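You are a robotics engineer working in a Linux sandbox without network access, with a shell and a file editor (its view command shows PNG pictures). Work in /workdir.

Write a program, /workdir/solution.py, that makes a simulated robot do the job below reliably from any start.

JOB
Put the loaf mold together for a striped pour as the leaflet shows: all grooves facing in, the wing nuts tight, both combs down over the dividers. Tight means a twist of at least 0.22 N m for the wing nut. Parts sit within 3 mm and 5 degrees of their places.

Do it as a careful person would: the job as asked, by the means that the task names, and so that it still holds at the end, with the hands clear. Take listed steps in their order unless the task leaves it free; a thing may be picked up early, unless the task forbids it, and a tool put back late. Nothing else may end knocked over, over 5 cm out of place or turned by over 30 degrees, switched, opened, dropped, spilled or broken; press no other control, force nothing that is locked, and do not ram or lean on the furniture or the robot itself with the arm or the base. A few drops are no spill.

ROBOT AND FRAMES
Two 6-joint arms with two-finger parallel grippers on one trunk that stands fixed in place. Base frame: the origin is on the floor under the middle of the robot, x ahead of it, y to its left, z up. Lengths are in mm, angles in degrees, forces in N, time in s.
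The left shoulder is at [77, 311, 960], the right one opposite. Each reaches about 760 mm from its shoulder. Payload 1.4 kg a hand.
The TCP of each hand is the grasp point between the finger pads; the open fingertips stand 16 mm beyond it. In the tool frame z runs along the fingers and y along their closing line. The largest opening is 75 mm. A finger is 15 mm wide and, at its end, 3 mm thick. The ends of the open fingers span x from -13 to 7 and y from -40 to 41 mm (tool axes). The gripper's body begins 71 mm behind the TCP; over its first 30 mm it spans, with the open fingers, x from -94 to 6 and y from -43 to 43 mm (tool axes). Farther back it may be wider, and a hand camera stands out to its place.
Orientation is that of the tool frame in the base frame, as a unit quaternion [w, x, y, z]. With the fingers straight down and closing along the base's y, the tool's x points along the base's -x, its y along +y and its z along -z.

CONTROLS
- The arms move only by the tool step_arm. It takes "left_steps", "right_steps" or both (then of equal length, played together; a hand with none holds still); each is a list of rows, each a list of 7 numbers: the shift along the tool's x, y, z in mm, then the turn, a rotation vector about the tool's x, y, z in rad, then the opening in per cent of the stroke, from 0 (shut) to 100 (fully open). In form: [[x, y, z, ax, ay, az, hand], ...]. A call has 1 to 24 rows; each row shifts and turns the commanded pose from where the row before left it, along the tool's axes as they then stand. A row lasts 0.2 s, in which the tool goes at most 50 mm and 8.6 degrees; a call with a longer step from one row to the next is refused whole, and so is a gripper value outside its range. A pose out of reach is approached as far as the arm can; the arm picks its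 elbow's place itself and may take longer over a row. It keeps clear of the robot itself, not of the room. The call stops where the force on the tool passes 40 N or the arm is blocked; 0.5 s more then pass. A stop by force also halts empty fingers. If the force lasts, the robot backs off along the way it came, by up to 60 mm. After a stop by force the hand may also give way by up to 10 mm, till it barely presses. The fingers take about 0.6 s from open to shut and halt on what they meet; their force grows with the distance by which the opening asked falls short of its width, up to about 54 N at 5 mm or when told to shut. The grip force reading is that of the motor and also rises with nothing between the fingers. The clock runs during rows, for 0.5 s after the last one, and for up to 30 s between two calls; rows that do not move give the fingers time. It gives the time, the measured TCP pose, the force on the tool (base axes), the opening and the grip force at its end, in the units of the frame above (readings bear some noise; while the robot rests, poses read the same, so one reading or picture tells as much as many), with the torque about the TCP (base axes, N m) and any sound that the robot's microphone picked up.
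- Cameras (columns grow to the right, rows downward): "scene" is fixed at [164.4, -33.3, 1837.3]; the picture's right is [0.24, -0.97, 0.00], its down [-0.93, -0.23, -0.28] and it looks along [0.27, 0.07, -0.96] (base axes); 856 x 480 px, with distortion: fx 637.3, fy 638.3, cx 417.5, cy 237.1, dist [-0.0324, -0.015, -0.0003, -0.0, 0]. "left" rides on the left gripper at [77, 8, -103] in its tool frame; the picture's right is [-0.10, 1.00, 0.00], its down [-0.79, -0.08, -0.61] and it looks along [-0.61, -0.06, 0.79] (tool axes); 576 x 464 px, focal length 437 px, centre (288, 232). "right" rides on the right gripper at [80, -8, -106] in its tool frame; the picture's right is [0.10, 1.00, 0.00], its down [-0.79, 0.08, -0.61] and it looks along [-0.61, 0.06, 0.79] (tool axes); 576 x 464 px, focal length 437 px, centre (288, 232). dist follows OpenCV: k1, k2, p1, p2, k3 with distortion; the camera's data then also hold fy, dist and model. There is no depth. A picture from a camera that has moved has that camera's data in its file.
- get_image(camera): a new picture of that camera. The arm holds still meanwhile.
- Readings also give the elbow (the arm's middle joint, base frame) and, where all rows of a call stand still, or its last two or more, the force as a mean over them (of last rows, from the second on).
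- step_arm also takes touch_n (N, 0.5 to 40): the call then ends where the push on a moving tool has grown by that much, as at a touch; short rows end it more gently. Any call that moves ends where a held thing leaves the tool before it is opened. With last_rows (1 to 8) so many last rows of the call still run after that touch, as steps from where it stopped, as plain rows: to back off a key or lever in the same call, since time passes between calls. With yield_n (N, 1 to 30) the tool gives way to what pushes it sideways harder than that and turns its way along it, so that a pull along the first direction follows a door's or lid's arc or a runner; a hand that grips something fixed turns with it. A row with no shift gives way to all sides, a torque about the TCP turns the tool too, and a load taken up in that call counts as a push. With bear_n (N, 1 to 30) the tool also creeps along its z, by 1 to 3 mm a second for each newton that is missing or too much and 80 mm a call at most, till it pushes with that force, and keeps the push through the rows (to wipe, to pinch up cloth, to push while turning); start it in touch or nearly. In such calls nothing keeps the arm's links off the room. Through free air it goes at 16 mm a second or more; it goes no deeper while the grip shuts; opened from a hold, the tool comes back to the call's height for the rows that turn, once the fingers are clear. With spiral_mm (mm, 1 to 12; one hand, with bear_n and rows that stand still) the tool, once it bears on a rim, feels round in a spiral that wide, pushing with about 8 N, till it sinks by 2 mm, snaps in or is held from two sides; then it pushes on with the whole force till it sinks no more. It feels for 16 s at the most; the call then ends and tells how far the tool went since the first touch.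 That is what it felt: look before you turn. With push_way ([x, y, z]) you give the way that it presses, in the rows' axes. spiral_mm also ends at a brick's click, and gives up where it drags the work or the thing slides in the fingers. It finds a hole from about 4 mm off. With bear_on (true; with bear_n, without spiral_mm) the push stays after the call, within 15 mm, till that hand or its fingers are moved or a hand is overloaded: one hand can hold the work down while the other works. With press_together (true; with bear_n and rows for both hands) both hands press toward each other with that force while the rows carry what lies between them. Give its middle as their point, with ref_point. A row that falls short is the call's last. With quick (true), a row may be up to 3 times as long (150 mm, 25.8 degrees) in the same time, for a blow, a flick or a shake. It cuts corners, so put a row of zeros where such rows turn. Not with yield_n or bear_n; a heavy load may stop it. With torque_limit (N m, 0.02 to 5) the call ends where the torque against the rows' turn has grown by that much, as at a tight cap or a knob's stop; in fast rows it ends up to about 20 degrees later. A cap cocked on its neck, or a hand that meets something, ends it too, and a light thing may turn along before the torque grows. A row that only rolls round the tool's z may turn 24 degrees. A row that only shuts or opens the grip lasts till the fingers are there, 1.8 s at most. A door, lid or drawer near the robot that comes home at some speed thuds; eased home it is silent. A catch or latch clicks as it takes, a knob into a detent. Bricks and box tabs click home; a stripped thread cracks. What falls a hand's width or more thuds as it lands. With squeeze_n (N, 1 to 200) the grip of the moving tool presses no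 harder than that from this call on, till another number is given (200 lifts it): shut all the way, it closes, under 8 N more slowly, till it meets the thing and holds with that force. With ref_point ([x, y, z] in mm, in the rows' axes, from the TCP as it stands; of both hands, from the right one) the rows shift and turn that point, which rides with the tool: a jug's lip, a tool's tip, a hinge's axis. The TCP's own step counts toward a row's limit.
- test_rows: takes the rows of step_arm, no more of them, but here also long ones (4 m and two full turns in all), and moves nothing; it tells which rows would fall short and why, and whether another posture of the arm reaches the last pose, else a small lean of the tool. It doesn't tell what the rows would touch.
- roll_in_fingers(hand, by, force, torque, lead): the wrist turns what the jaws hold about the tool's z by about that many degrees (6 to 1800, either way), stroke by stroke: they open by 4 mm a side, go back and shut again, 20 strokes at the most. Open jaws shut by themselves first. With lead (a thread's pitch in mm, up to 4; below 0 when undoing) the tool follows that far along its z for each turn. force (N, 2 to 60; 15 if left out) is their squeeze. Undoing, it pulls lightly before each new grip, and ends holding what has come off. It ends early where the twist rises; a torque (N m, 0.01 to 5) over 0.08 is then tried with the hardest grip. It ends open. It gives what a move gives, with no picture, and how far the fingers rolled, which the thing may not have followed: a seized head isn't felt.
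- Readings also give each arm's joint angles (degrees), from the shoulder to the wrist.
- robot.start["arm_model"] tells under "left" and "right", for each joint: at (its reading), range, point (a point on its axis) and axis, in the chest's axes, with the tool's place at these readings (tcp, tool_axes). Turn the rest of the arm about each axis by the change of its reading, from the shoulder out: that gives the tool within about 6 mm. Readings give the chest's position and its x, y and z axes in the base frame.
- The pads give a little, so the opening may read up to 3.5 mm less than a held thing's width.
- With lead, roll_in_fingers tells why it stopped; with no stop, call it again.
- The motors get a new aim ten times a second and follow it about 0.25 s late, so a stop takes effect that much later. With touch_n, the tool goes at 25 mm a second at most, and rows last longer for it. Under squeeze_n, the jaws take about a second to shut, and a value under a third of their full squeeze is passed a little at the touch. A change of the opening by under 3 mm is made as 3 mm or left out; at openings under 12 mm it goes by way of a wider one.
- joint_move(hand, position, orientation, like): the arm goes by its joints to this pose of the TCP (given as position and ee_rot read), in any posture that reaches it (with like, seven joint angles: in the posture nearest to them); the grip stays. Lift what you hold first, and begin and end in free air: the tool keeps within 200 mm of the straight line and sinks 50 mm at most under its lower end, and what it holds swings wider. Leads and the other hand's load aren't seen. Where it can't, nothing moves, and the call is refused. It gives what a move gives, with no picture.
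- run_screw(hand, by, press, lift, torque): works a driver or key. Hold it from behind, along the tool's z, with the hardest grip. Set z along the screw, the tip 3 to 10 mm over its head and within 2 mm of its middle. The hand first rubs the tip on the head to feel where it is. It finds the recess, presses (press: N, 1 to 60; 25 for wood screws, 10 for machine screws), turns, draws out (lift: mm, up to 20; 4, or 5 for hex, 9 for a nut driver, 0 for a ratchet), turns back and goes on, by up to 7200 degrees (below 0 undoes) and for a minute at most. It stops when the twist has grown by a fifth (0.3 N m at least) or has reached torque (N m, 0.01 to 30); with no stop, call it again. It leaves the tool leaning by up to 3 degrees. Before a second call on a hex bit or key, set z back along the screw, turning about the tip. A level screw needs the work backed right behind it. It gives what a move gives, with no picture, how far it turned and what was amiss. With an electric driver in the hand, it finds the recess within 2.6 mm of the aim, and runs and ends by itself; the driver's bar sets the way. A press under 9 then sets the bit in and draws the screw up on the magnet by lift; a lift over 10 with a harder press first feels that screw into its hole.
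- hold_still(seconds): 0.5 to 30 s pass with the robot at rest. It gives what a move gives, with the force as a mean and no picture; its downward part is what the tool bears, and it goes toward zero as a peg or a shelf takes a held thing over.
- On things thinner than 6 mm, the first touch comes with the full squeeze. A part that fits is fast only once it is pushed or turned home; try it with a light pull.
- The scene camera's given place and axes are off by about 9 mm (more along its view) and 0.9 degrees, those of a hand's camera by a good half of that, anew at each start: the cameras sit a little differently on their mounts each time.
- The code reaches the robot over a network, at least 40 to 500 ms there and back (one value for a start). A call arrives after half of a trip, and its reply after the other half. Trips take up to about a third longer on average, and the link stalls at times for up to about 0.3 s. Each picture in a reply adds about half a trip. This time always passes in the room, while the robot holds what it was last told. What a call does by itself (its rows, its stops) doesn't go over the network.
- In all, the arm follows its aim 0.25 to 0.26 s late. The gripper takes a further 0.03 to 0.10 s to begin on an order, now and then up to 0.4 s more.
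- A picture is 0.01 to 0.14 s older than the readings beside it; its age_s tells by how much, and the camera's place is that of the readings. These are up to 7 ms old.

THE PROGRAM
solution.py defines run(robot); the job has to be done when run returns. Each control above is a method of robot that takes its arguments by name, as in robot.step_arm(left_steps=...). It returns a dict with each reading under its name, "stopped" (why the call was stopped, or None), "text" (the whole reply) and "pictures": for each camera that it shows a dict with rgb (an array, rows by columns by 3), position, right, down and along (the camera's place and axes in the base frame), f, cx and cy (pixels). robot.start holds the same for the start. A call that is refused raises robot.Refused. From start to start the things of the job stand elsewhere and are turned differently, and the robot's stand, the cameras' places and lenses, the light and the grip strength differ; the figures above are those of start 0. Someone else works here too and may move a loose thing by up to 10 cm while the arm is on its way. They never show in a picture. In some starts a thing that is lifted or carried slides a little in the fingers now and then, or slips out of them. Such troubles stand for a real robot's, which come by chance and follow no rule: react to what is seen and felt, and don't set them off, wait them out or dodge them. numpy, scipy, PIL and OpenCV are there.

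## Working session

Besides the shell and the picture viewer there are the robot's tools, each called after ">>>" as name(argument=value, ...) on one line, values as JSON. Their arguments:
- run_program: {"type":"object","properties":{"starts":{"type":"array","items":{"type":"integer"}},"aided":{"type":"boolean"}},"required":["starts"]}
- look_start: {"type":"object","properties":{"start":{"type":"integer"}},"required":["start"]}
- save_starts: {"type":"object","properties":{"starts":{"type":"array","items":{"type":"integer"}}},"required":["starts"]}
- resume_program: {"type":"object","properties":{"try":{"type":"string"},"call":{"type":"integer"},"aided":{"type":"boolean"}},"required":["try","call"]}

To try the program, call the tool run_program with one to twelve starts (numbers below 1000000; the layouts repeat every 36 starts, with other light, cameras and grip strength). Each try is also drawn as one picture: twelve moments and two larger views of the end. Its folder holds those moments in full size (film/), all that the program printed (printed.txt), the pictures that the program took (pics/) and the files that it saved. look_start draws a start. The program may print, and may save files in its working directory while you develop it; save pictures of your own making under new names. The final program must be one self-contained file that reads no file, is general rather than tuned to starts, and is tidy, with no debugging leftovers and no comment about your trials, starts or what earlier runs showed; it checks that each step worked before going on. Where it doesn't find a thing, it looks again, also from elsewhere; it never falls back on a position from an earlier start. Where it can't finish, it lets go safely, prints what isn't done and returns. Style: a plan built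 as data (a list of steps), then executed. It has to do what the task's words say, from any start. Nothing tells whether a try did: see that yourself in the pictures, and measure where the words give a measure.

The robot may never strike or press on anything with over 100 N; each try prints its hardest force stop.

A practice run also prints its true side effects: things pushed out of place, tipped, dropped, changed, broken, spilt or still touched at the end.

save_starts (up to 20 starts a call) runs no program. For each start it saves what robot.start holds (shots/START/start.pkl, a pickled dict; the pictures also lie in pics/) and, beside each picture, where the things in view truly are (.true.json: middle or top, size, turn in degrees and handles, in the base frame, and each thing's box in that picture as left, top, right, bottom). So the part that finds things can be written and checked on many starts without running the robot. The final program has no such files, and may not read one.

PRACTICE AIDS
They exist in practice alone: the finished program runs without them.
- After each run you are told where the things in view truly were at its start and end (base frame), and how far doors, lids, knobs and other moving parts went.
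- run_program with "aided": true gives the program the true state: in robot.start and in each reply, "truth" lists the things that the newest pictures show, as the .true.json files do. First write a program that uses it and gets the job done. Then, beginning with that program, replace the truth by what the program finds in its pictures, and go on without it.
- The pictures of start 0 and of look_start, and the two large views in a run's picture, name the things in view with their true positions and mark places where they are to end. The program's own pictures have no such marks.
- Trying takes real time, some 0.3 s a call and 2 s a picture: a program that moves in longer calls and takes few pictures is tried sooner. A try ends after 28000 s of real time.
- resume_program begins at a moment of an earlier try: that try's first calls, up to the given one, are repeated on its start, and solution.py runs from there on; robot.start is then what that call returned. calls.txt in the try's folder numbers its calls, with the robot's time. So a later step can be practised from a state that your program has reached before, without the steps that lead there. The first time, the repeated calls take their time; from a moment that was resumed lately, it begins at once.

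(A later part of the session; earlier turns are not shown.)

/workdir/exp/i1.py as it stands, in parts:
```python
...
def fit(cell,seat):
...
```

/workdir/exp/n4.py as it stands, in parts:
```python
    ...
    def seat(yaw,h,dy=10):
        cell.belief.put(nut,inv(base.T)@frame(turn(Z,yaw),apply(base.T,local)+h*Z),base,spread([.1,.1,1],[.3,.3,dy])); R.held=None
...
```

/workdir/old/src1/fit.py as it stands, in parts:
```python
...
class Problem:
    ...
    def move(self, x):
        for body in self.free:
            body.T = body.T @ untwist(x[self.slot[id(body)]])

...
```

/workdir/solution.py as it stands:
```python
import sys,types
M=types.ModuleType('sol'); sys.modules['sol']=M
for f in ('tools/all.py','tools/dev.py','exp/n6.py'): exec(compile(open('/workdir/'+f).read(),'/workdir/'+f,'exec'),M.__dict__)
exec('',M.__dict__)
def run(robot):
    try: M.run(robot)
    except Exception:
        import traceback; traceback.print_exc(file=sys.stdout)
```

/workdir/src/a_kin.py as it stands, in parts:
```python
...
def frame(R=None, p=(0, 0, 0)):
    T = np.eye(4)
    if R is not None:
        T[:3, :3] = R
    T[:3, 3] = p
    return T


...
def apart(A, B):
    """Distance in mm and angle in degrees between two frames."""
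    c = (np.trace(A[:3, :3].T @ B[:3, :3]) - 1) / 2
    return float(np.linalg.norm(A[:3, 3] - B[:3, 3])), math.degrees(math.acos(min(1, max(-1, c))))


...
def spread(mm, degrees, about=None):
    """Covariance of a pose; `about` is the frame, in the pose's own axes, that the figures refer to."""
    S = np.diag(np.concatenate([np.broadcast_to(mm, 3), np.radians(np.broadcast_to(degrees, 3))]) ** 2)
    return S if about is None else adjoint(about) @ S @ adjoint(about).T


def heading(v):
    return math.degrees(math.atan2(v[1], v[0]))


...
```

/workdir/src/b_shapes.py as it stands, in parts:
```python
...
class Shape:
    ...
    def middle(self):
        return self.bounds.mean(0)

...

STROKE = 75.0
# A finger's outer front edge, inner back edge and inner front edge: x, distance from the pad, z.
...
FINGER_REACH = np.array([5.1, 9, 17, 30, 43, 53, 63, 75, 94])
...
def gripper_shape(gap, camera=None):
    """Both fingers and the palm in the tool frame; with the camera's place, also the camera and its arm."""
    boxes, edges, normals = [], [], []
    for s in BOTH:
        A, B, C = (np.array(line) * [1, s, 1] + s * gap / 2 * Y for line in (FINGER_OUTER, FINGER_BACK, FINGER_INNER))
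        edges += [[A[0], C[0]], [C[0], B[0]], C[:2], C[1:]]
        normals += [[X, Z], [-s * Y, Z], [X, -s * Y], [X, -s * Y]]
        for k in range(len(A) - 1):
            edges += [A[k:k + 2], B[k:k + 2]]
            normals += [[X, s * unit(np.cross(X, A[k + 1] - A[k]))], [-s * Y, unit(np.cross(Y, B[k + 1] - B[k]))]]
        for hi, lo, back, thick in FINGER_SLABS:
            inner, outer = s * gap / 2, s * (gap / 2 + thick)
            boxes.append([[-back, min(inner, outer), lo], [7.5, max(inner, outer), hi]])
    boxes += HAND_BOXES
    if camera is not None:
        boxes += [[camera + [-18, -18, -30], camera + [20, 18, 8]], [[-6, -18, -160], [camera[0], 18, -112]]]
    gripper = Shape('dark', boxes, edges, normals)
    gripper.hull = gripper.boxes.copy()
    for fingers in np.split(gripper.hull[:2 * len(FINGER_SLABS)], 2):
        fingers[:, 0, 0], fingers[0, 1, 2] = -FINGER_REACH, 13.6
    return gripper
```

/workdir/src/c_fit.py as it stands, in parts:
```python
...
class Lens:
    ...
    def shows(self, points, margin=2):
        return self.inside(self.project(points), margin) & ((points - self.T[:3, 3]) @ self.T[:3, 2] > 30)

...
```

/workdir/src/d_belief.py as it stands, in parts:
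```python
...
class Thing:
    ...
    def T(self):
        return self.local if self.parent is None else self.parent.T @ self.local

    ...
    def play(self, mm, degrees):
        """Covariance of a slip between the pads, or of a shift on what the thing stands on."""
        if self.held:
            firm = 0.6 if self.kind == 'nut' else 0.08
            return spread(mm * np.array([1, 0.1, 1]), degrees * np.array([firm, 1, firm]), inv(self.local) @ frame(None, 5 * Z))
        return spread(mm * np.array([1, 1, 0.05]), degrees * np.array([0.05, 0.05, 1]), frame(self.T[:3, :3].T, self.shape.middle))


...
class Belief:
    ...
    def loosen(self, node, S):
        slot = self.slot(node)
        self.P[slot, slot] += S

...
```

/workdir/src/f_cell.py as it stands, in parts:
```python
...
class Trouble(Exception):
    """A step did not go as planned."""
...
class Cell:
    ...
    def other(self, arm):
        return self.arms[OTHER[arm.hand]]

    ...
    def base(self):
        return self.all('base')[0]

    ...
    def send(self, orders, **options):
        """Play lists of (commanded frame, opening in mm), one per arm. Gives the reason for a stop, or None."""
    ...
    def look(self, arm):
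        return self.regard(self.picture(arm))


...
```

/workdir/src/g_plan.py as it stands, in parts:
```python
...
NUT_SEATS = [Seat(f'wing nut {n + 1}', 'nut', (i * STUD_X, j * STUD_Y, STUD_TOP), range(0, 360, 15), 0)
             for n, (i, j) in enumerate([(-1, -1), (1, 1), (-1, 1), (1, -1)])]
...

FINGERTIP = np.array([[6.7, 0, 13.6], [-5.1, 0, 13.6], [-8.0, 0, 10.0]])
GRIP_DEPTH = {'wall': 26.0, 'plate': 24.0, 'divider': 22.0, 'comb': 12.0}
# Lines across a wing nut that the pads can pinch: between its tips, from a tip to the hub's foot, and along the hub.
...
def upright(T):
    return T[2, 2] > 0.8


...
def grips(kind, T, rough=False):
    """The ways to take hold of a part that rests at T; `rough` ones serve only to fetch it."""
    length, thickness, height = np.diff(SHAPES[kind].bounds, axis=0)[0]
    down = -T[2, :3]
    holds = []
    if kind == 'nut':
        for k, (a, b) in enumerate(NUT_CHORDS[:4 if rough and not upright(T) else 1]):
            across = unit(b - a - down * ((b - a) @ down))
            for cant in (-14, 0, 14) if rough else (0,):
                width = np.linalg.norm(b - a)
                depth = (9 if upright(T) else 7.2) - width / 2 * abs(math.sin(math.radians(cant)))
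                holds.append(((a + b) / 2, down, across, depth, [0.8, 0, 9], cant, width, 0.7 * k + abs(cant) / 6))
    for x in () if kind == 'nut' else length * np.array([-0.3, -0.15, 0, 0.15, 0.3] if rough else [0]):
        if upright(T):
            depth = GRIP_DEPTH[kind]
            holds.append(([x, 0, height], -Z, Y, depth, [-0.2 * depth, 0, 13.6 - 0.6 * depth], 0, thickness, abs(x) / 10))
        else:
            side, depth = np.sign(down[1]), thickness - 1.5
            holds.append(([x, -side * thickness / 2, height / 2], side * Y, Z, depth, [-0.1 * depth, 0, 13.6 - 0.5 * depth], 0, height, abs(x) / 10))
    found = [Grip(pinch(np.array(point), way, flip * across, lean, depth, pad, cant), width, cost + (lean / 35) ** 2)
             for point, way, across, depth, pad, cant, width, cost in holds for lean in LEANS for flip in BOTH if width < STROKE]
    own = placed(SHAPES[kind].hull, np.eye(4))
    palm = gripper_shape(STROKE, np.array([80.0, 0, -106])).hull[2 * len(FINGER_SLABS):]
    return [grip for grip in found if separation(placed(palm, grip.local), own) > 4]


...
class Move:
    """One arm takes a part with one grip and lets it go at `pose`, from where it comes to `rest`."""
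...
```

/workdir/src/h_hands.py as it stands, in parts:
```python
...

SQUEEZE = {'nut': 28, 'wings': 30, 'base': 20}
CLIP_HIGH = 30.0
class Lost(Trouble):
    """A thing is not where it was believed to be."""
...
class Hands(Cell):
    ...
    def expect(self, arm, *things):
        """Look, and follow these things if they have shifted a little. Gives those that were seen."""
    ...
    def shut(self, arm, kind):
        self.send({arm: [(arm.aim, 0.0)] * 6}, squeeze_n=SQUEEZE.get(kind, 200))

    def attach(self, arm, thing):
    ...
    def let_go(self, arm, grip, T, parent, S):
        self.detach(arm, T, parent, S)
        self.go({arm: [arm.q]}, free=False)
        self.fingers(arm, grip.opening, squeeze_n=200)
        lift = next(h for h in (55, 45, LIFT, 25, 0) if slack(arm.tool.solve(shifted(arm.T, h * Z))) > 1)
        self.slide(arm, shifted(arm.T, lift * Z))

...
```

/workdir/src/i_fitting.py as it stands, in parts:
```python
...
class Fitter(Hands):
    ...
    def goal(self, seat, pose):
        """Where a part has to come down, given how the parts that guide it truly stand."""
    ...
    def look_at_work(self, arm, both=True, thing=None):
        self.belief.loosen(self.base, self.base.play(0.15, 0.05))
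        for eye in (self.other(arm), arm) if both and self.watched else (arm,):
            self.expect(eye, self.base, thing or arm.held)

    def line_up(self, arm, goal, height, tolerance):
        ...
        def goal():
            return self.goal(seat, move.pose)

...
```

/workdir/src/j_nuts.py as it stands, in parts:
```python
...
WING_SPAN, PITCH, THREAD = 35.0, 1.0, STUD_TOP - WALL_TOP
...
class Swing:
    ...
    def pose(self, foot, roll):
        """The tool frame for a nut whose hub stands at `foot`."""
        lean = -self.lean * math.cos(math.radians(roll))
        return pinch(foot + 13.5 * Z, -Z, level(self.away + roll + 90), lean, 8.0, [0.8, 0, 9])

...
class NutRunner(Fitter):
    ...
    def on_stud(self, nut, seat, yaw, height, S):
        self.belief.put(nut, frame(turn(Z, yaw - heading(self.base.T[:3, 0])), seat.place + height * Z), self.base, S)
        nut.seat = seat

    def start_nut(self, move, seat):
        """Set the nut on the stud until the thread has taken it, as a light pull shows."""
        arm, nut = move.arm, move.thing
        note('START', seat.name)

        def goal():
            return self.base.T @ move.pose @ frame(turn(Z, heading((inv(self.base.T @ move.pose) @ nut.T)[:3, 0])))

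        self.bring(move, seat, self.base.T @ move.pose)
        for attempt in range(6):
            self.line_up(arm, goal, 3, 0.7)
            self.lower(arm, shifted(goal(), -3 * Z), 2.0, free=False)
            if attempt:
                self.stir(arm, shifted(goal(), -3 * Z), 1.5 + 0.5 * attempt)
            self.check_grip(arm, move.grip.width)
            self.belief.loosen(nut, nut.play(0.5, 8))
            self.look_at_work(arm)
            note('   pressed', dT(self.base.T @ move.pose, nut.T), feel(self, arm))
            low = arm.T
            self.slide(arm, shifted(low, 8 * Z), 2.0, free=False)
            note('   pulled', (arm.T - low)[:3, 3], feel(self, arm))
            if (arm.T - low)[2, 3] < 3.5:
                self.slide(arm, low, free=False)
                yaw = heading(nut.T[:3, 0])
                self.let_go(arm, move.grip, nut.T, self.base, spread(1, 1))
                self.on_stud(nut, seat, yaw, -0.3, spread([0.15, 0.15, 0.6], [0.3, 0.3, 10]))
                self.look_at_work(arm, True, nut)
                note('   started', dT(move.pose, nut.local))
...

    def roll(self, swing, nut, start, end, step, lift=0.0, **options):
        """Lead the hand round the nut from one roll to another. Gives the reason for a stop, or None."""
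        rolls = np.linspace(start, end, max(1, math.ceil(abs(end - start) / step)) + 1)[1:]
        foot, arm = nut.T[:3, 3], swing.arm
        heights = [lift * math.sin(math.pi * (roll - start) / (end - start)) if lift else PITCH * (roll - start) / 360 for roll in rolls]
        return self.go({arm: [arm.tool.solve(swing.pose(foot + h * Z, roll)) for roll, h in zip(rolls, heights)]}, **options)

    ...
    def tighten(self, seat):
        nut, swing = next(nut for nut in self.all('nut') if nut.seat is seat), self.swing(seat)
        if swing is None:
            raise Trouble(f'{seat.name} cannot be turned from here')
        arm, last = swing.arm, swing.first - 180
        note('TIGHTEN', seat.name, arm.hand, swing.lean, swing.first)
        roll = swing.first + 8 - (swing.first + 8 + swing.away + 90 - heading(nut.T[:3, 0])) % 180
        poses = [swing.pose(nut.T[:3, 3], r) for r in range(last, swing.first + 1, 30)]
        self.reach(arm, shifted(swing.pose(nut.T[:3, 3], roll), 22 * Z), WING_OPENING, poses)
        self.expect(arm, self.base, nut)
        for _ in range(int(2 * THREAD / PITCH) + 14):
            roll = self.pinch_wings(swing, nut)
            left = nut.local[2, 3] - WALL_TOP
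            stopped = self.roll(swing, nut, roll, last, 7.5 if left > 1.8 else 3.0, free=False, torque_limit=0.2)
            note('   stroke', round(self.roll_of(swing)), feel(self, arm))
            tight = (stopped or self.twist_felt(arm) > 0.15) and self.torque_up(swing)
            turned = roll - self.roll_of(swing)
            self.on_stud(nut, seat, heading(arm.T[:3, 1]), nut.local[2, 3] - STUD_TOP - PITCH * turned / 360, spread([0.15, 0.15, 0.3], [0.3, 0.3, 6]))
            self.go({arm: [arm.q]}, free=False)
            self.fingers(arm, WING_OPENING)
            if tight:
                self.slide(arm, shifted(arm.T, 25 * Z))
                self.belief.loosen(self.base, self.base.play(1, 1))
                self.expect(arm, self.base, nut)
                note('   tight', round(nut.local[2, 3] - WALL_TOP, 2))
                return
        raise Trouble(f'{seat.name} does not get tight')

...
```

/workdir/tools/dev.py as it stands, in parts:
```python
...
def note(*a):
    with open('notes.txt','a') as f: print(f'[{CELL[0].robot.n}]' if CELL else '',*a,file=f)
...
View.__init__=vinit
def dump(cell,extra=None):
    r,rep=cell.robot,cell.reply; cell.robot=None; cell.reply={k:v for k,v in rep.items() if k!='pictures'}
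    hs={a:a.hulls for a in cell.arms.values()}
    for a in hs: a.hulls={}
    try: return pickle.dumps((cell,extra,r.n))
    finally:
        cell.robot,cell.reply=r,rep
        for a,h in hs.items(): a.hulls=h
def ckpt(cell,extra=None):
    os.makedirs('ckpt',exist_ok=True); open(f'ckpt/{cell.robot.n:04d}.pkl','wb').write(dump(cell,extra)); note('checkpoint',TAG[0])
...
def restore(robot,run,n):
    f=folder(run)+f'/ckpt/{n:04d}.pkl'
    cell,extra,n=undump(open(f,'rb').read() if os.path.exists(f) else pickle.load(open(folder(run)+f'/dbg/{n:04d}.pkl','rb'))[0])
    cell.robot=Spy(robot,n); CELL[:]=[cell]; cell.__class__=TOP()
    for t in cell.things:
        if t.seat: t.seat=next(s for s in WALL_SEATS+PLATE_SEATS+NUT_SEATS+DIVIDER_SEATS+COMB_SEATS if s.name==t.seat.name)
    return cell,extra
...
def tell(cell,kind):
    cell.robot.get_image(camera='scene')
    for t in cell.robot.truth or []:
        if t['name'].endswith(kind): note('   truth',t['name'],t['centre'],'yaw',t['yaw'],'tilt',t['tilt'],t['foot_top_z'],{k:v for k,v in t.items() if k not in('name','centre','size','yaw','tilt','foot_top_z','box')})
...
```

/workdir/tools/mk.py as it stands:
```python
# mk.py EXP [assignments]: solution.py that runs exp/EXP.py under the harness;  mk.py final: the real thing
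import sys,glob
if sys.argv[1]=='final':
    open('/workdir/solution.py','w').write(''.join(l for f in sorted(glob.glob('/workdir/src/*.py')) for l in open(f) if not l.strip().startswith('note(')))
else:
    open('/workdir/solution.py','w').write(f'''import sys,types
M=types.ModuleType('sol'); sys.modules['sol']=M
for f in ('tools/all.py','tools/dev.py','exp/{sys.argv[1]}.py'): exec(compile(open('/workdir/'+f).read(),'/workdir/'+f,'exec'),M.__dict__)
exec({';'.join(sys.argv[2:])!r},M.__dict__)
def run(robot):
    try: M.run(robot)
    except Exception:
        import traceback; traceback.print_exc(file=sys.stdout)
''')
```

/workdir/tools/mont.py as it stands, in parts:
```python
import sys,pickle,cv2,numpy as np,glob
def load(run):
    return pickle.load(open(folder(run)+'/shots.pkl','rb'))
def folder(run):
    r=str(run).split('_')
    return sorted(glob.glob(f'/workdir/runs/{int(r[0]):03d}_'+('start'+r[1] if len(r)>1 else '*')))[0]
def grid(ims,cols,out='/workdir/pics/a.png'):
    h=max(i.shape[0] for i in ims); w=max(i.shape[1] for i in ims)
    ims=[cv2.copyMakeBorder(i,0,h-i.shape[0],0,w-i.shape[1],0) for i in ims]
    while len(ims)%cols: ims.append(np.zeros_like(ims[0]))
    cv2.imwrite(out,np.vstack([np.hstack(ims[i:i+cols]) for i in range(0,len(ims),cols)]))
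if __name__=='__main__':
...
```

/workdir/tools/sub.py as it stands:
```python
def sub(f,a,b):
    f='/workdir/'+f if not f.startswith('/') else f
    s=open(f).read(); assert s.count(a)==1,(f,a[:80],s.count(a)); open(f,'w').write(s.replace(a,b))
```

```bash
cd /workdir; cat runs/021_start17/notes.txt | cut -c1-250; python tools/v.py 21 0 999 5 1.3 "(150,60,430,260)"
```

```text
[203] [ 349.85 -476.9   746.89] [[   0.51   -0.03   -0.86  358.12]
 [  -0.86    0.05   -0.51 -472.02]
 [   0.06    1.     -0.    746.93]
 [   0.      0.      0.      1.  ]]
[204]    truth wing nut [190.0, -269.0, 747.0] yaw -93.0 tilt 90 [740.0, 755.0] {}
[204]    truth wing nut [233.0, 24.0, 747.0] yaw -138.0 tilt 90 [740.0, 755.0] {}
[204]    truth wing nut [196.0, -114.0, 747.0] yaw 142.0 tilt 90 [740.0, 755.0] {}
[204]    truth wing nut [349.0, -478.0, 747.0] yaw -63.0 tilt 90 [735.0, 760.0] {}
[204] 35.0 0.20897959183673467 [ 0.96 -1.07 -6.48 -0.33 -0.57 -0.73] [[   0.82    0.52    0.23  342.41]
 [   0.5    -0.86    0.13 -480.05]
 [   0.27    0.01   -0.96  760.65]
 [   0.      0.      0.      1.  ]]
[206] [ 1.59  0.71 -3.16  0.3   0.21 -0.15] p[ 344.4 -480.7  757.7] aim-read[ 0.2 -0.4 -0.5] F[-0.5 -0.6  0.5] M[-0.02 -0.01  0.  ] gap 47.7 g 0.0  [746.4  743.14 745.8 ] [746.6  743.35 746.01]
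[208] [ 0.93  1.43 -2.41 -0.07  0.23 -0.4 ] p[ 344.3 -481.5  756.9] aim-read[-2.1  0.1 -1.2] F[-1.3 -0.1  2.3] M[0.07 0.02 0.04] gap 47.7 g 0.0  [745.7  742.47 745.14] [745.52 742.29 744.96]
[210] [ 0.67  1.45 -2.19 -0.2   0.4  -0.19] p[ 344.  -481.6  756.6] aim-read[-2.3  2.8 -5. ] F[-1.8 -0.3  4.1] M[0.05 0.06 0.05] gap 47.7 g 0.0  [745.48 742.25 744.93] [745.27 742.05 744.72]
[212] p[ 343.5 -481.1  756.5] aim-read[-1.9  2.5 -5. ] F[-1.3 -0.6  4. ] M[0.05 0.05 0.04] gap 41.6 g 0.1 
[214] p[ 343.2 -480.7  756.5] aim-read[-1.6  2.  -5. ] F[-0.5 -0.8  1.8] M[0.05 0.02 0.04] gap 38.6 g 0.1 
[216] p[ 343.  -480.4  756.5] aim-read[-1.3  1.6 -4.9] F[-1.  -0.4  2.4] M[0.01 0.04 0.  ] gap 35.5 g 0.1 
[218] p[ 342.8 -480.2  756.7] aim-read[-1.3  1.2 -4.9] F[-1.4 -1.2  3.1] M[0.06 0.04 0.02] gap 33.6 g 14.0 
[220] p[ 342.8 -480.2  756.9] aim-read[-1.4  1.2 -4.9] F[-0.9 -0.8  2.5] M[0.03 0.02 0.04] gap 33.6 g 13.9 
[203, 206, 208, 210, 212, 214, 216, 218, 220]
```

View /workdir/pics/a.png

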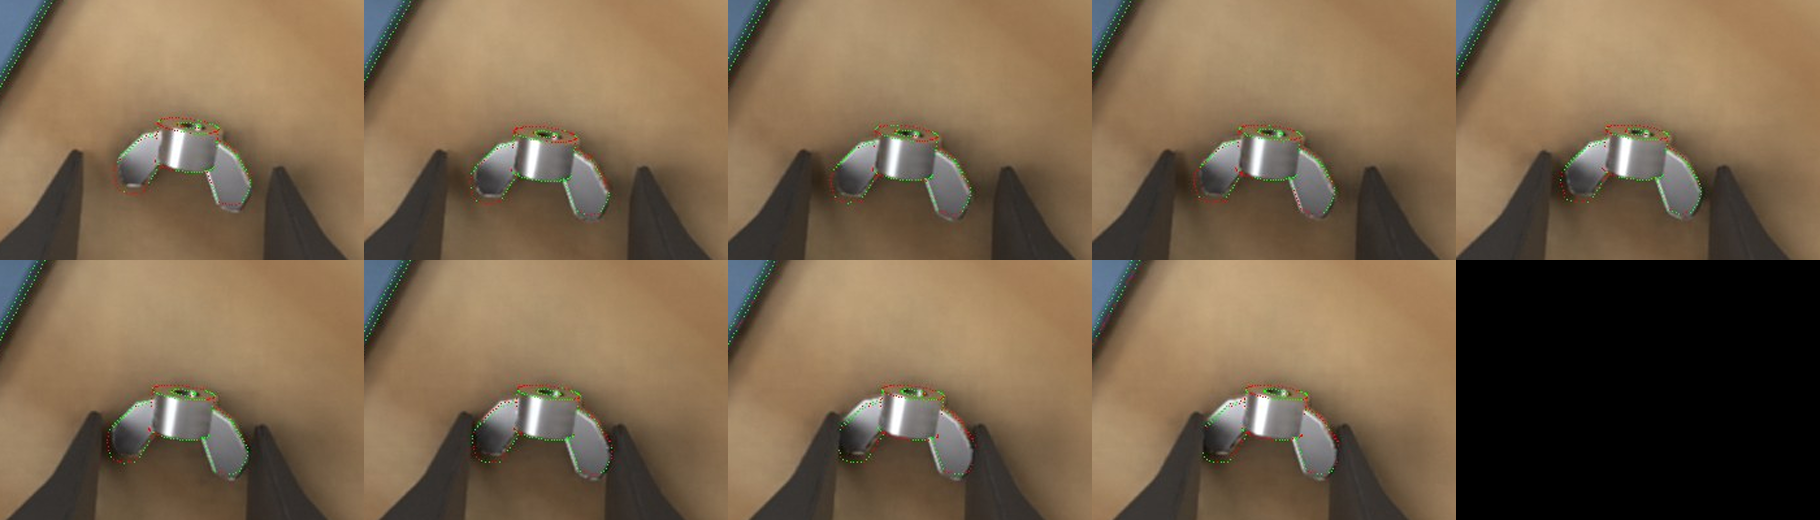

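```bash
cd /workdir
python - <<'E'
exec(open('/workdir/tools/sub.py').read())
sub('src/g_plan.py',"FINGERTIP = np.array([[6.7, 0, 13.6], [-5.1, 0, 13.6], [-8.0, 0, 10.0]])","FINGERTIP = np.array([[6.7, 0, TIP], [-4.5, 0, TIP], [-9.0, 0, 10.0]])")
sub('src/g_plan.py',"{'wall': 26.0, 'plate': 24.0, 'divider': 22.0, 'comb': 12.0}","{'wall': 28.0, 'plate': 26.0, 'divider': 24.0, 'comb': 15.0}")
s=open('src/g_plan.py').read().replace("13.6 - ","TIP - ").replace("(9 if upright(T) else 7.2)","(10 if upright(T) else 7.4)").replace("[0.8, 0, 9]","NUT_PAD").replace("LEANS = ","NUT_PAD = np.array([0.8, 0, 9])\nLEANS = ");open('src/g_plan.py','w').write(s)
sub('src/j_nuts.py',"lean, 8.0, [0.8, 0, 9])","lean, 9.0, NUT_PAD)")
sub('src/b_shapes.py',"STROKE = 75.0","STROKE, TIP = 75.0, 15.6")
sub('src/b_shapes.py',"-FINGER_REACH, 13.6","-FINGER_REACH, TIP")
sub('src/h_hands.py',"'nut': 28,","'nut': 18,")
sub('src/h_hands.py',"""        self.send({arm: [(arm.aim, 0.0)] * 6}, squeeze_n=SQUEEZE.get(kind, 200))
""","""        if kind == 'nut':
            self.send({arm: [(arm.aim, 0.0)] * 8}, squeeze_n=6)
        self.send({arm: [(arm.aim, 0.0)] * 6}, squeeze_n=SQUEEZE.get(kind, 200))
""")
sub('src/d_belief.py',"""        return spread(mm * np.array([1, 1, 0.05])""","""        if self.kind == 'nut' and self.T[2, 2] < 0.8:
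            return spread(mm * np.array([1, 0.2, 1]), degrees * np.array([1, 1, 1.5]), frame(None, 5 * Z))
        return spread(mm * np.array([1, 1, 0.05])""")
E
cat > exp/n6.py <<'E'
exec(open('/workdir/exp/i1.py').read())
def run(robot):
    cell,_=restore(robot,19,198); R=cell.arms['right']; nut=min(cell.all('nut'),key=lambda t:t.middle[1])
    cell.belief.loosen(nut,nut.play(3,10)); cell.expect(R,nut); note(nut.T)
    fit(cell,NUT_SEATS[3]); tell(cell,'nut'); ckpt(cell)
E
python tools/mk.py n6
```

```text
(no output)
```

>>> resume_program(try="019_start17", call=198, aided=true)

```text
start 17: the program ran to its end; ended at 397 s after 114 calls; force stops 0; side effects: mo nut is still touched; picture: runs/022_start17/film.png
truly, at the start (base frame, mm): mold base middle [413.0, -24.0, 789.0], turned -96.0 degrees; long wall middle [482.0, 480.0, 775.0], turned 152.0 degrees; grooved end plate middle [444.0, 220.0, 783.0], turned -94.0 degrees; long wall middle [384.0, 297.0, 783.0], turned -4.0 degrees; grooved end plate middle [314.0, 228.0, 783.0], turned -94.0 degrees; divider middle [401.0, -213.0, 790.0], turned 1.0 degrees; divider middle [401.0, -253.0, 790.0], turned 1.0 degrees; divider middle [402.0, -293.0, 790.0], turned 1.0 degrees; spacer comb middle [417.0, -349.0, 767.0], turned -89.0 degrees; spacer comb middle [418.0, -394.0, 767.0], turned -89.0 degrees; wing nut middle [190.0, -269.0, 747.0], turned -93.0 degrees; wing nut middle [233.0, 24.0, 747.0], turned -138.0 degrees; wing nut middle [196.0, -114.0, 747.0], turned 142.0 degrees; wing nut middle [309.0, -427.0, 755.0], turned -89.0 degrees; mold divider board middle [377.0, -310.0, 754.0], turned -89.0 degrees; mold wall board middle [382.0, 269.0, 750.0], turned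 -94.0 degrees
truly, at the end (base frame, mm): mold base middle [413.0, -24.0, 789.0], turned -96.0 degrees; long wall middle [353.0, -19.0, 796.0], turned 84.0 degrees; grooved end plate middle [402.0, -131.0, 796.0], turned -96.0 degrees; long wall middle [474.0, -32.0, 796.0], turned -96.0 degrees; grooved end plate middle [425.0, 81.0, 796.0], turned 84.0 degrees; divider middle [401.0, -213.0, 790.0], turned 1.0 degrees; divider middle [401.0, -253.0, 790.0], turned 1.0 degrees; divider middle [402.0, -293.0, 790.0], turned 1.0 degrees; spacer comb middle [417.0, -349.0, 767.0], turned -89.0 degrees; spacer comb middle [418.0, -394.0, 767.0], turned -89.0 degrees; wing nut middle [190.0, -269.0, 747.0], turned -93.0 degrees; wing nut middle [233.0, 24.0, 747.0], turned -138.0 degrees; wing nut middle [196.0, -114.0, 747.0], turned 142.0 degrees; wing nut middle [343.0, -96.0, 854.0], turned 176.0 degrees; mold divider board middle [377.0, -310.0, 754.0], turned -89.0 degrees; loaf mold leaflet middle [653.0, -43.0, 873.0], turned -90.0 degrees
Traceback (most recent call last):
  File "solution.py", line 6, in run
    try: M.run(robot)
         ~~~~~^^^^^^^
  File "/workdir/exp/n6.py", line 5, in run
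    fit(cell,NUT_SEATS[3]); tell(cell,'nut'); ckpt(cell)
    ~~~^^^^^^^^^^^^^^^^^^^
  File "<string>", line 10, in fit
  File "/workdir/src/j_nuts.py", line 77, in start_nut
    raise Trouble('a nut does not take on its thread')
sol.Trouble: a nut does not take on its thread
```

```bash
cd /workdir; cat runs/022_start17/notes.txt | sed -e 's/p\[.*aim-read//' | cut -c1-150
```

```text
[199] [[   0.44   -0.15   -0.89  358.67]
 [  -0.85    0.25   -0.47 -472.99]
 [   0.29    0.96   -0.01  746.55]
 [   0.      0.      0.      1.  ]]
[199] TAKE nut right [ 350.18 -477.45  746.43] lean 0 cost 13.4
[206]    at grip [ 0.64 -0.11 -0.39 -0.04  0.42 -0.45]
[208]    shut [-0.5  0.2 -3.1] F[-0.4 -0.5  1.4] M[ 0.05  0.01 -0.02] gap 27.9 g 15.6 
[209]    lifted [ 2.2 -1.1  3.5] F[-0.1 -0.6 -0.3] M[0.02 0.   0.  ] gap 27.7 g 15.8 
[210]    in hand [ 1.99  0.24  0.91  0.89 -1.22 -5.71]
[210] PUT nut [ 278.61 -391.52  755.5 ]
[214]    down [ 0.13  1.01  0.12 -0.12 -0.05  0.14] [-1.6  0.3 -4.7] F[0.6 0.  3.2] M[ 0.06  0.08 -0.03] gap 27.7 g 15.9 
[218] TAKE nut right [ 272.95 -399.44  755.32] lean 20 cost 14.2
[225]    at grip [ 1.23  0.1  -0.81  0.19 -0.2  -0.24]
[227]    shut [-2.4  2.  -2.5] F[ 0.  -0.1  1.8] M[-0.01  0.02  0.02] gap 33.6 g 15.8 
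[228]    lifted [ 0.4 -1.   1.5] F[ 0.7 -0.2  0.8] M[-0.01 -0.04 -0.01] gap 33.6 g 15.9 
[229]    in hand [-1.55 -3.92  0.76 -1.24  1.01 -0.79]
[229] PUT nut [ 421.11 -494.77  740.  ]
[234]    down [ 1.18 -0.68 -1.43  0.03 -0.25  0.21] [-0.5  0.4 -2.6] F[-0.1  0.7  1.7] M[ 0.02  0.05 -0.03] gap 33.4 g 15.4 
[238] TAKE nut right [ 413.64 -496.59  749.39] lean 8 cost 4.0
[243]    at grip [ 0.79  0.35 -0.4  -0.28 -0.13  0.04]
[245]    shut [-0.1  0.1 -1.4] F[0.2 0.  0.4] M[ 0.01  0.   -0.03] gap 34.4 g 14.1 
[246]    lifted [ 1.8 -0.7  4.1] F[-1.   0.3 -0.9] M[-0.01  0.01 -0.02] gap 34.4 g 14.0 
[247]    in hand [-0.23 -0.43  0.77 -0.02 -0.29 -0.35]
[247] START wing nut 4
[256]    line up [ 0.86 -0.19  4.34 -0.18  0.3   0.  ] 0.88
[258]    line up [ 1.24  0.26  2.6   0.06  0.02 -0.  ] 1.26
[260]    line up [ 0.55 -0.46  3.18 -0.07  0.14  0.  ] 0.72
[262]    line up [ 0.5  -0.56  3.15 -0.03  0.09  0.  ] 0.75
[265]    pressed [-0.07 -0.16 -0.92  0.55 -0.18  0.62] [-0.7 -1.4 -4.7] F[-0.7  0.1  2.9] M[-0.02 -0.01  0.  ] gap 34.4 g 14.0 
[266]    pulled [0.5  0.22 7.4 ] [1.3 0.  3.7] F[-1.   0.5 -0.7] M[ 0.01  0.   -0.04] gap 34.4 g 13.7 
[269]    line up [-0.78 -0.54  3.2   0.24  0.07 -0.  ] 0.95
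[271]    line up [-0.64  0.12  2.88  0.25  0.12 -0.  ] 0.66
[275]    pressed [-0.03 -0.16 -0.87  0.2  -0.41  0.68] [-0.2  0.  -2.5] F[0.3 0.8 1.9] M[ 0.   -0.07  0.01] gap 34.4 g 14.0 
[276]    pulled [-0.03  0.73  7.72] [1.1 0.1 3.4] F[0.7 0.5 0.9] M[0.01 0.04 0.03] gap 34.4 g 14.0 
[279]    line up [-0.37 -0.37  3.    0.16 -0.21  0.  ] 0.52
[283]    pressed [-0.05 -0.21 -0.84  0.18 -0.32  0.84] [ 0.   0.2 -2.3] F[ 0.4 -0.7  0.8] M[ 0.03 -0.06  0.04] gap 34.4 g 14.6 
[284]    pulled [ 0.23 -0.69  7.56] [0.8 1.3 3.6] F[-1.6 -0.7 -0.8] M[-0.02  0.    0.  ] gap 34.4 g 14.0 
[287]    line up [-0.44 -0.74  3.52 -0.33  0.35  0.  ] 0.86
[289]    line up [ 1.07  0.85  2.63  0.11 -0.12  0.  ] 1.37
[291]    line up [-0.16 -0.4   2.05  0.01 -0.11  0.  ] 0.43
[295]    pressed [-0.1  -0.23 -0.73  0.43 -0.02  1.02] [-0.1 -0.1 -2.4] F[-0.7 -0.9  1.3] M[0.01 0.01 0.04] gap 34.4 g 14.1 
[296]    pulled [0.73 0.29 7.28] [0.2 0.3 3.8] F[ 0.5 -0.4  0.3] M[-0.01 -0.03 -0.02] gap 34.4 g 14.5 
[299]    line up [ 0.19 -0.43  2.91  0.14  0.   -0.  ] 0.46
[303]    pressed [ 0.08 -0.1  -0.6   0.45 -0.55  2.15] [ 0.9 -0.1 -2.2] F[-1.1 -0.6  0.6] M[ 0.03 -0.11  0.02] gap 34.4 g 13.9 
[304]    pulled [-0.04 -0.3   7.37] [1.3 0.5 3.6] F[ 0.7  0.8 -0.9] M[-0.01  0.02  0.03] gap 34.4 g 14.0 
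[307]    line up [-0.04 -0.29  3.17 -0.21  0.35  0.  ] 0.29
[311]    pressed [ 0.05 -0.15 -0.69  0.47 -0.11  2.09] [-0.5  1.  -2.8] F[ 1.6 -1.4  0.1] M[ 0.04 -0.05  0.01] gap 34.4 g 13.6 
[312]    pulled [-0.85 -0.17  7.54] [1.2 1.6 3.6] F[-1.3 -0.5 -0.5] M[ 0.   -0.02  0.03] gap 34.4 g 14.2 
```

```bash
cd /workdir && python - <<'E'
exec(open('/workdir/tools/sub.py').read())
s=open('src/j_nuts.py').read()
a=s.index("            low = arm.T\n"); b=s.index("        raise Trouble('a nut does not take on its thread')")
s=s[:a]+'''            off = (inv(goal()) @ nut.T)[:3, 3]
            if np.linalg.norm(off[:2]) < 0.7 and off[2] < 0.2:
                yaw = heading(nut.T[:3, 0])
                self.let_go(arm, move.grip, nut.T, self.base, spread(1, 1))
                self.on_stud(nut, seat, yaw, -0.7, spread([0.15, 0.15, 0.6], [0.3, 0.3, 10]))
                if not self.look_at_work(arm, True, nut):
                    raise Lost(nut)
                note('   started', dT(move.pose, nut.local))
                return
'''+s[b:]
s=s.replace('"""Set the nut on the stud until the thread has taken it, as a light pull shows."""','"""Set the nut on the stud until it is seen to have centred itself on the thread."""')
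s=s.replace("""    def roll(self, swing, nut, start, end, step, lift=0.0, **options):""","""    def roll(self, swing, nut, start, end, step, lift=0.0, press=0.0, **options):""")
s=s.replace("PITCH * (roll - start) / 360 for","PITCH * (roll - start) / 360 - press for")
s=s.replace("7.5 if left > 1.8 else 3.0, free=False","7.5 if left > 1.8 else 3.0, press=2.5 if left > THREAD - 2 else 0.5, free=False")
open('src/j_nuts.py','w').write(s)
sub('src/i_fitting.py',"""        for eye in (self.other(arm), arm) if both and self.watched else (arm,):
            self.expect(eye, self.base, thing or arm.held)
""","""        eyes, thing = (self.other(arm), arm) if both and self.watched else (arm,), thing or arm.held
        return any([thing in self.expect(eye, self.base, thing) for eye in eyes])
""")
E
cat > exp/n6.py <<'E'
def run(robot):
    cell,_=restore(robot,22,262); R=cell.arms['right']; nut=R.held; seat=NUT_SEATS[3]; cell.look(R)
    g=min(grips('nut',np.eye(4)),key=lambda g:np.dot(apart(inv(nut.local),g.local),[1,2]))
    m=Move(0,R,nut,g,min(seat.poses,key=lambda p:apart(cell.base.T@p,nut.T)[1]))
    cell.bring=lambda *a:None
    cell.start_nut(m,seat); del cell.bring; ckpt(cell); cell.tighten(seat); tell(cell,'nut'); ckpt(cell)
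E
sed -i 's/^def dump(cell,extra=None):/def dump(cell,extra=None):\n    fs={k:cell.__dict__.pop(k) for k,v in list(cell.__dict__.items()) if callable(v)}\n    try: return dump0(cell,extra)\n    finally: cell.__dict__.update(fs)\ndef dump0(cell,extra=None):/' tools/dev.py
python tools/mk.py n6
```

```text
(no output)
```

>>> resume_program(try="022_start17", call=262, aided=true)

```text
start 17: the program ran to its end; ended at 1090 s after 498 calls; force stops 0; side effects: none; picture: runs/023_start17/film.png
truly, at the start (base frame, mm): mold base middle [413.0, -24.0, 789.0], turned -96.0 degrees; long wall middle [482.0, 480.0, 775.0], turned 152.0 degrees; grooved end plate middle [444.0, 220.0, 783.0], turned -94.0 degrees; long wall middle [384.0, 297.0, 783.0], turned -4.0 degrees; grooved end plate middle [314.0, 228.0, 783.0], turned -94.0 degrees; divider middle [401.0, -213.0, 790.0], turned 1.0 degrees; divider middle [401.0, -253.0, 790.0], turned 1.0 degrees; divider middle [402.0, -293.0, 790.0], turned 1.0 degrees; spacer comb middle [417.0, -349.0, 767.0], turned -89.0 degrees; spacer comb middle [418.0, -394.0, 767.0], turned -89.0 degrees; wing nut middle [190.0, -269.0, 747.0], turned -93.0 degrees; wing nut middle [233.0, 24.0, 747.0], turned -138.0 degrees; wing nut middle [196.0, -114.0, 747.0], turned 142.0 degrees; wing nut middle [309.0, -427.0, 755.0], turned -89.0 degrees; mold divider board middle [377.0, -310.0, 754.0], turned -89.0 degrees; mold wall board middle [382.0, 269.0, 750.0], turned -94.0 degrees
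truly, at the end (base frame, mm): mold base middle [410.0, -25.0, 789.0], turned -98.0 degrees; long wall middle [350.0, -18.0, 796.0], turned 82.0 degrees; grooved end plate middle [398.0, -131.0, 796.0], turned -97.0 degrees; long wall middle [471.0, -33.0, 796.0], turned -97.0 degrees; grooved end plate middle [425.0, 80.0, 796.0], turned 83.0 degrees; divider middle [401.0, -213.0, 790.0], turned 1.0 degrees; divider middle [401.0, -253.0, 790.0], turned 1.0 degrees; divider middle [402.0, -293.0, 790.0], turned 1.0 degrees; spacer comb middle [417.0, -349.0, 767.0], turned -89.0 degrees; spacer comb middle [418.0, -394.0, 767.0], turned -89.0 degrees; wing nut middle [190.0, -269.0, 747.0], turned -93.0 degrees; wing nut middle [233.0, 24.0, 747.0], turned -138.0 degrees; wing nut middle [196.0, -114.0, 747.0], turned 142.0 degrees; wing nut middle [340.0, -94.0, 840.0], turned 146.0 degrees; mold divider board middle [377.0, -310.0, 754.0], turned -89.0 degrees; loaf mold leaflet middle [653.0, -43.0, 873.0], turned -90.0 degrees
Traceback (most recent call last):
  File "solution.py", line 6, in run
    try: M.run(robot)
         ~~~~~^^^^^^^
  File "/workdir/exp/n6.py", line 6, in run
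    cell.start_nut(m,seat); del cell.bring; ckpt(cell); cell.tighten(seat); tell(cell,'nut'); ckpt(cell)
                                                        ~~~~~~~~~~~~^^^^^^
  File "/workdir/src/j_nuts.py", line 138, in tighten
    raise Trouble(f'{seat.name} does not get tight')
sol.Trouble: wing nut 4 does not get tight
```

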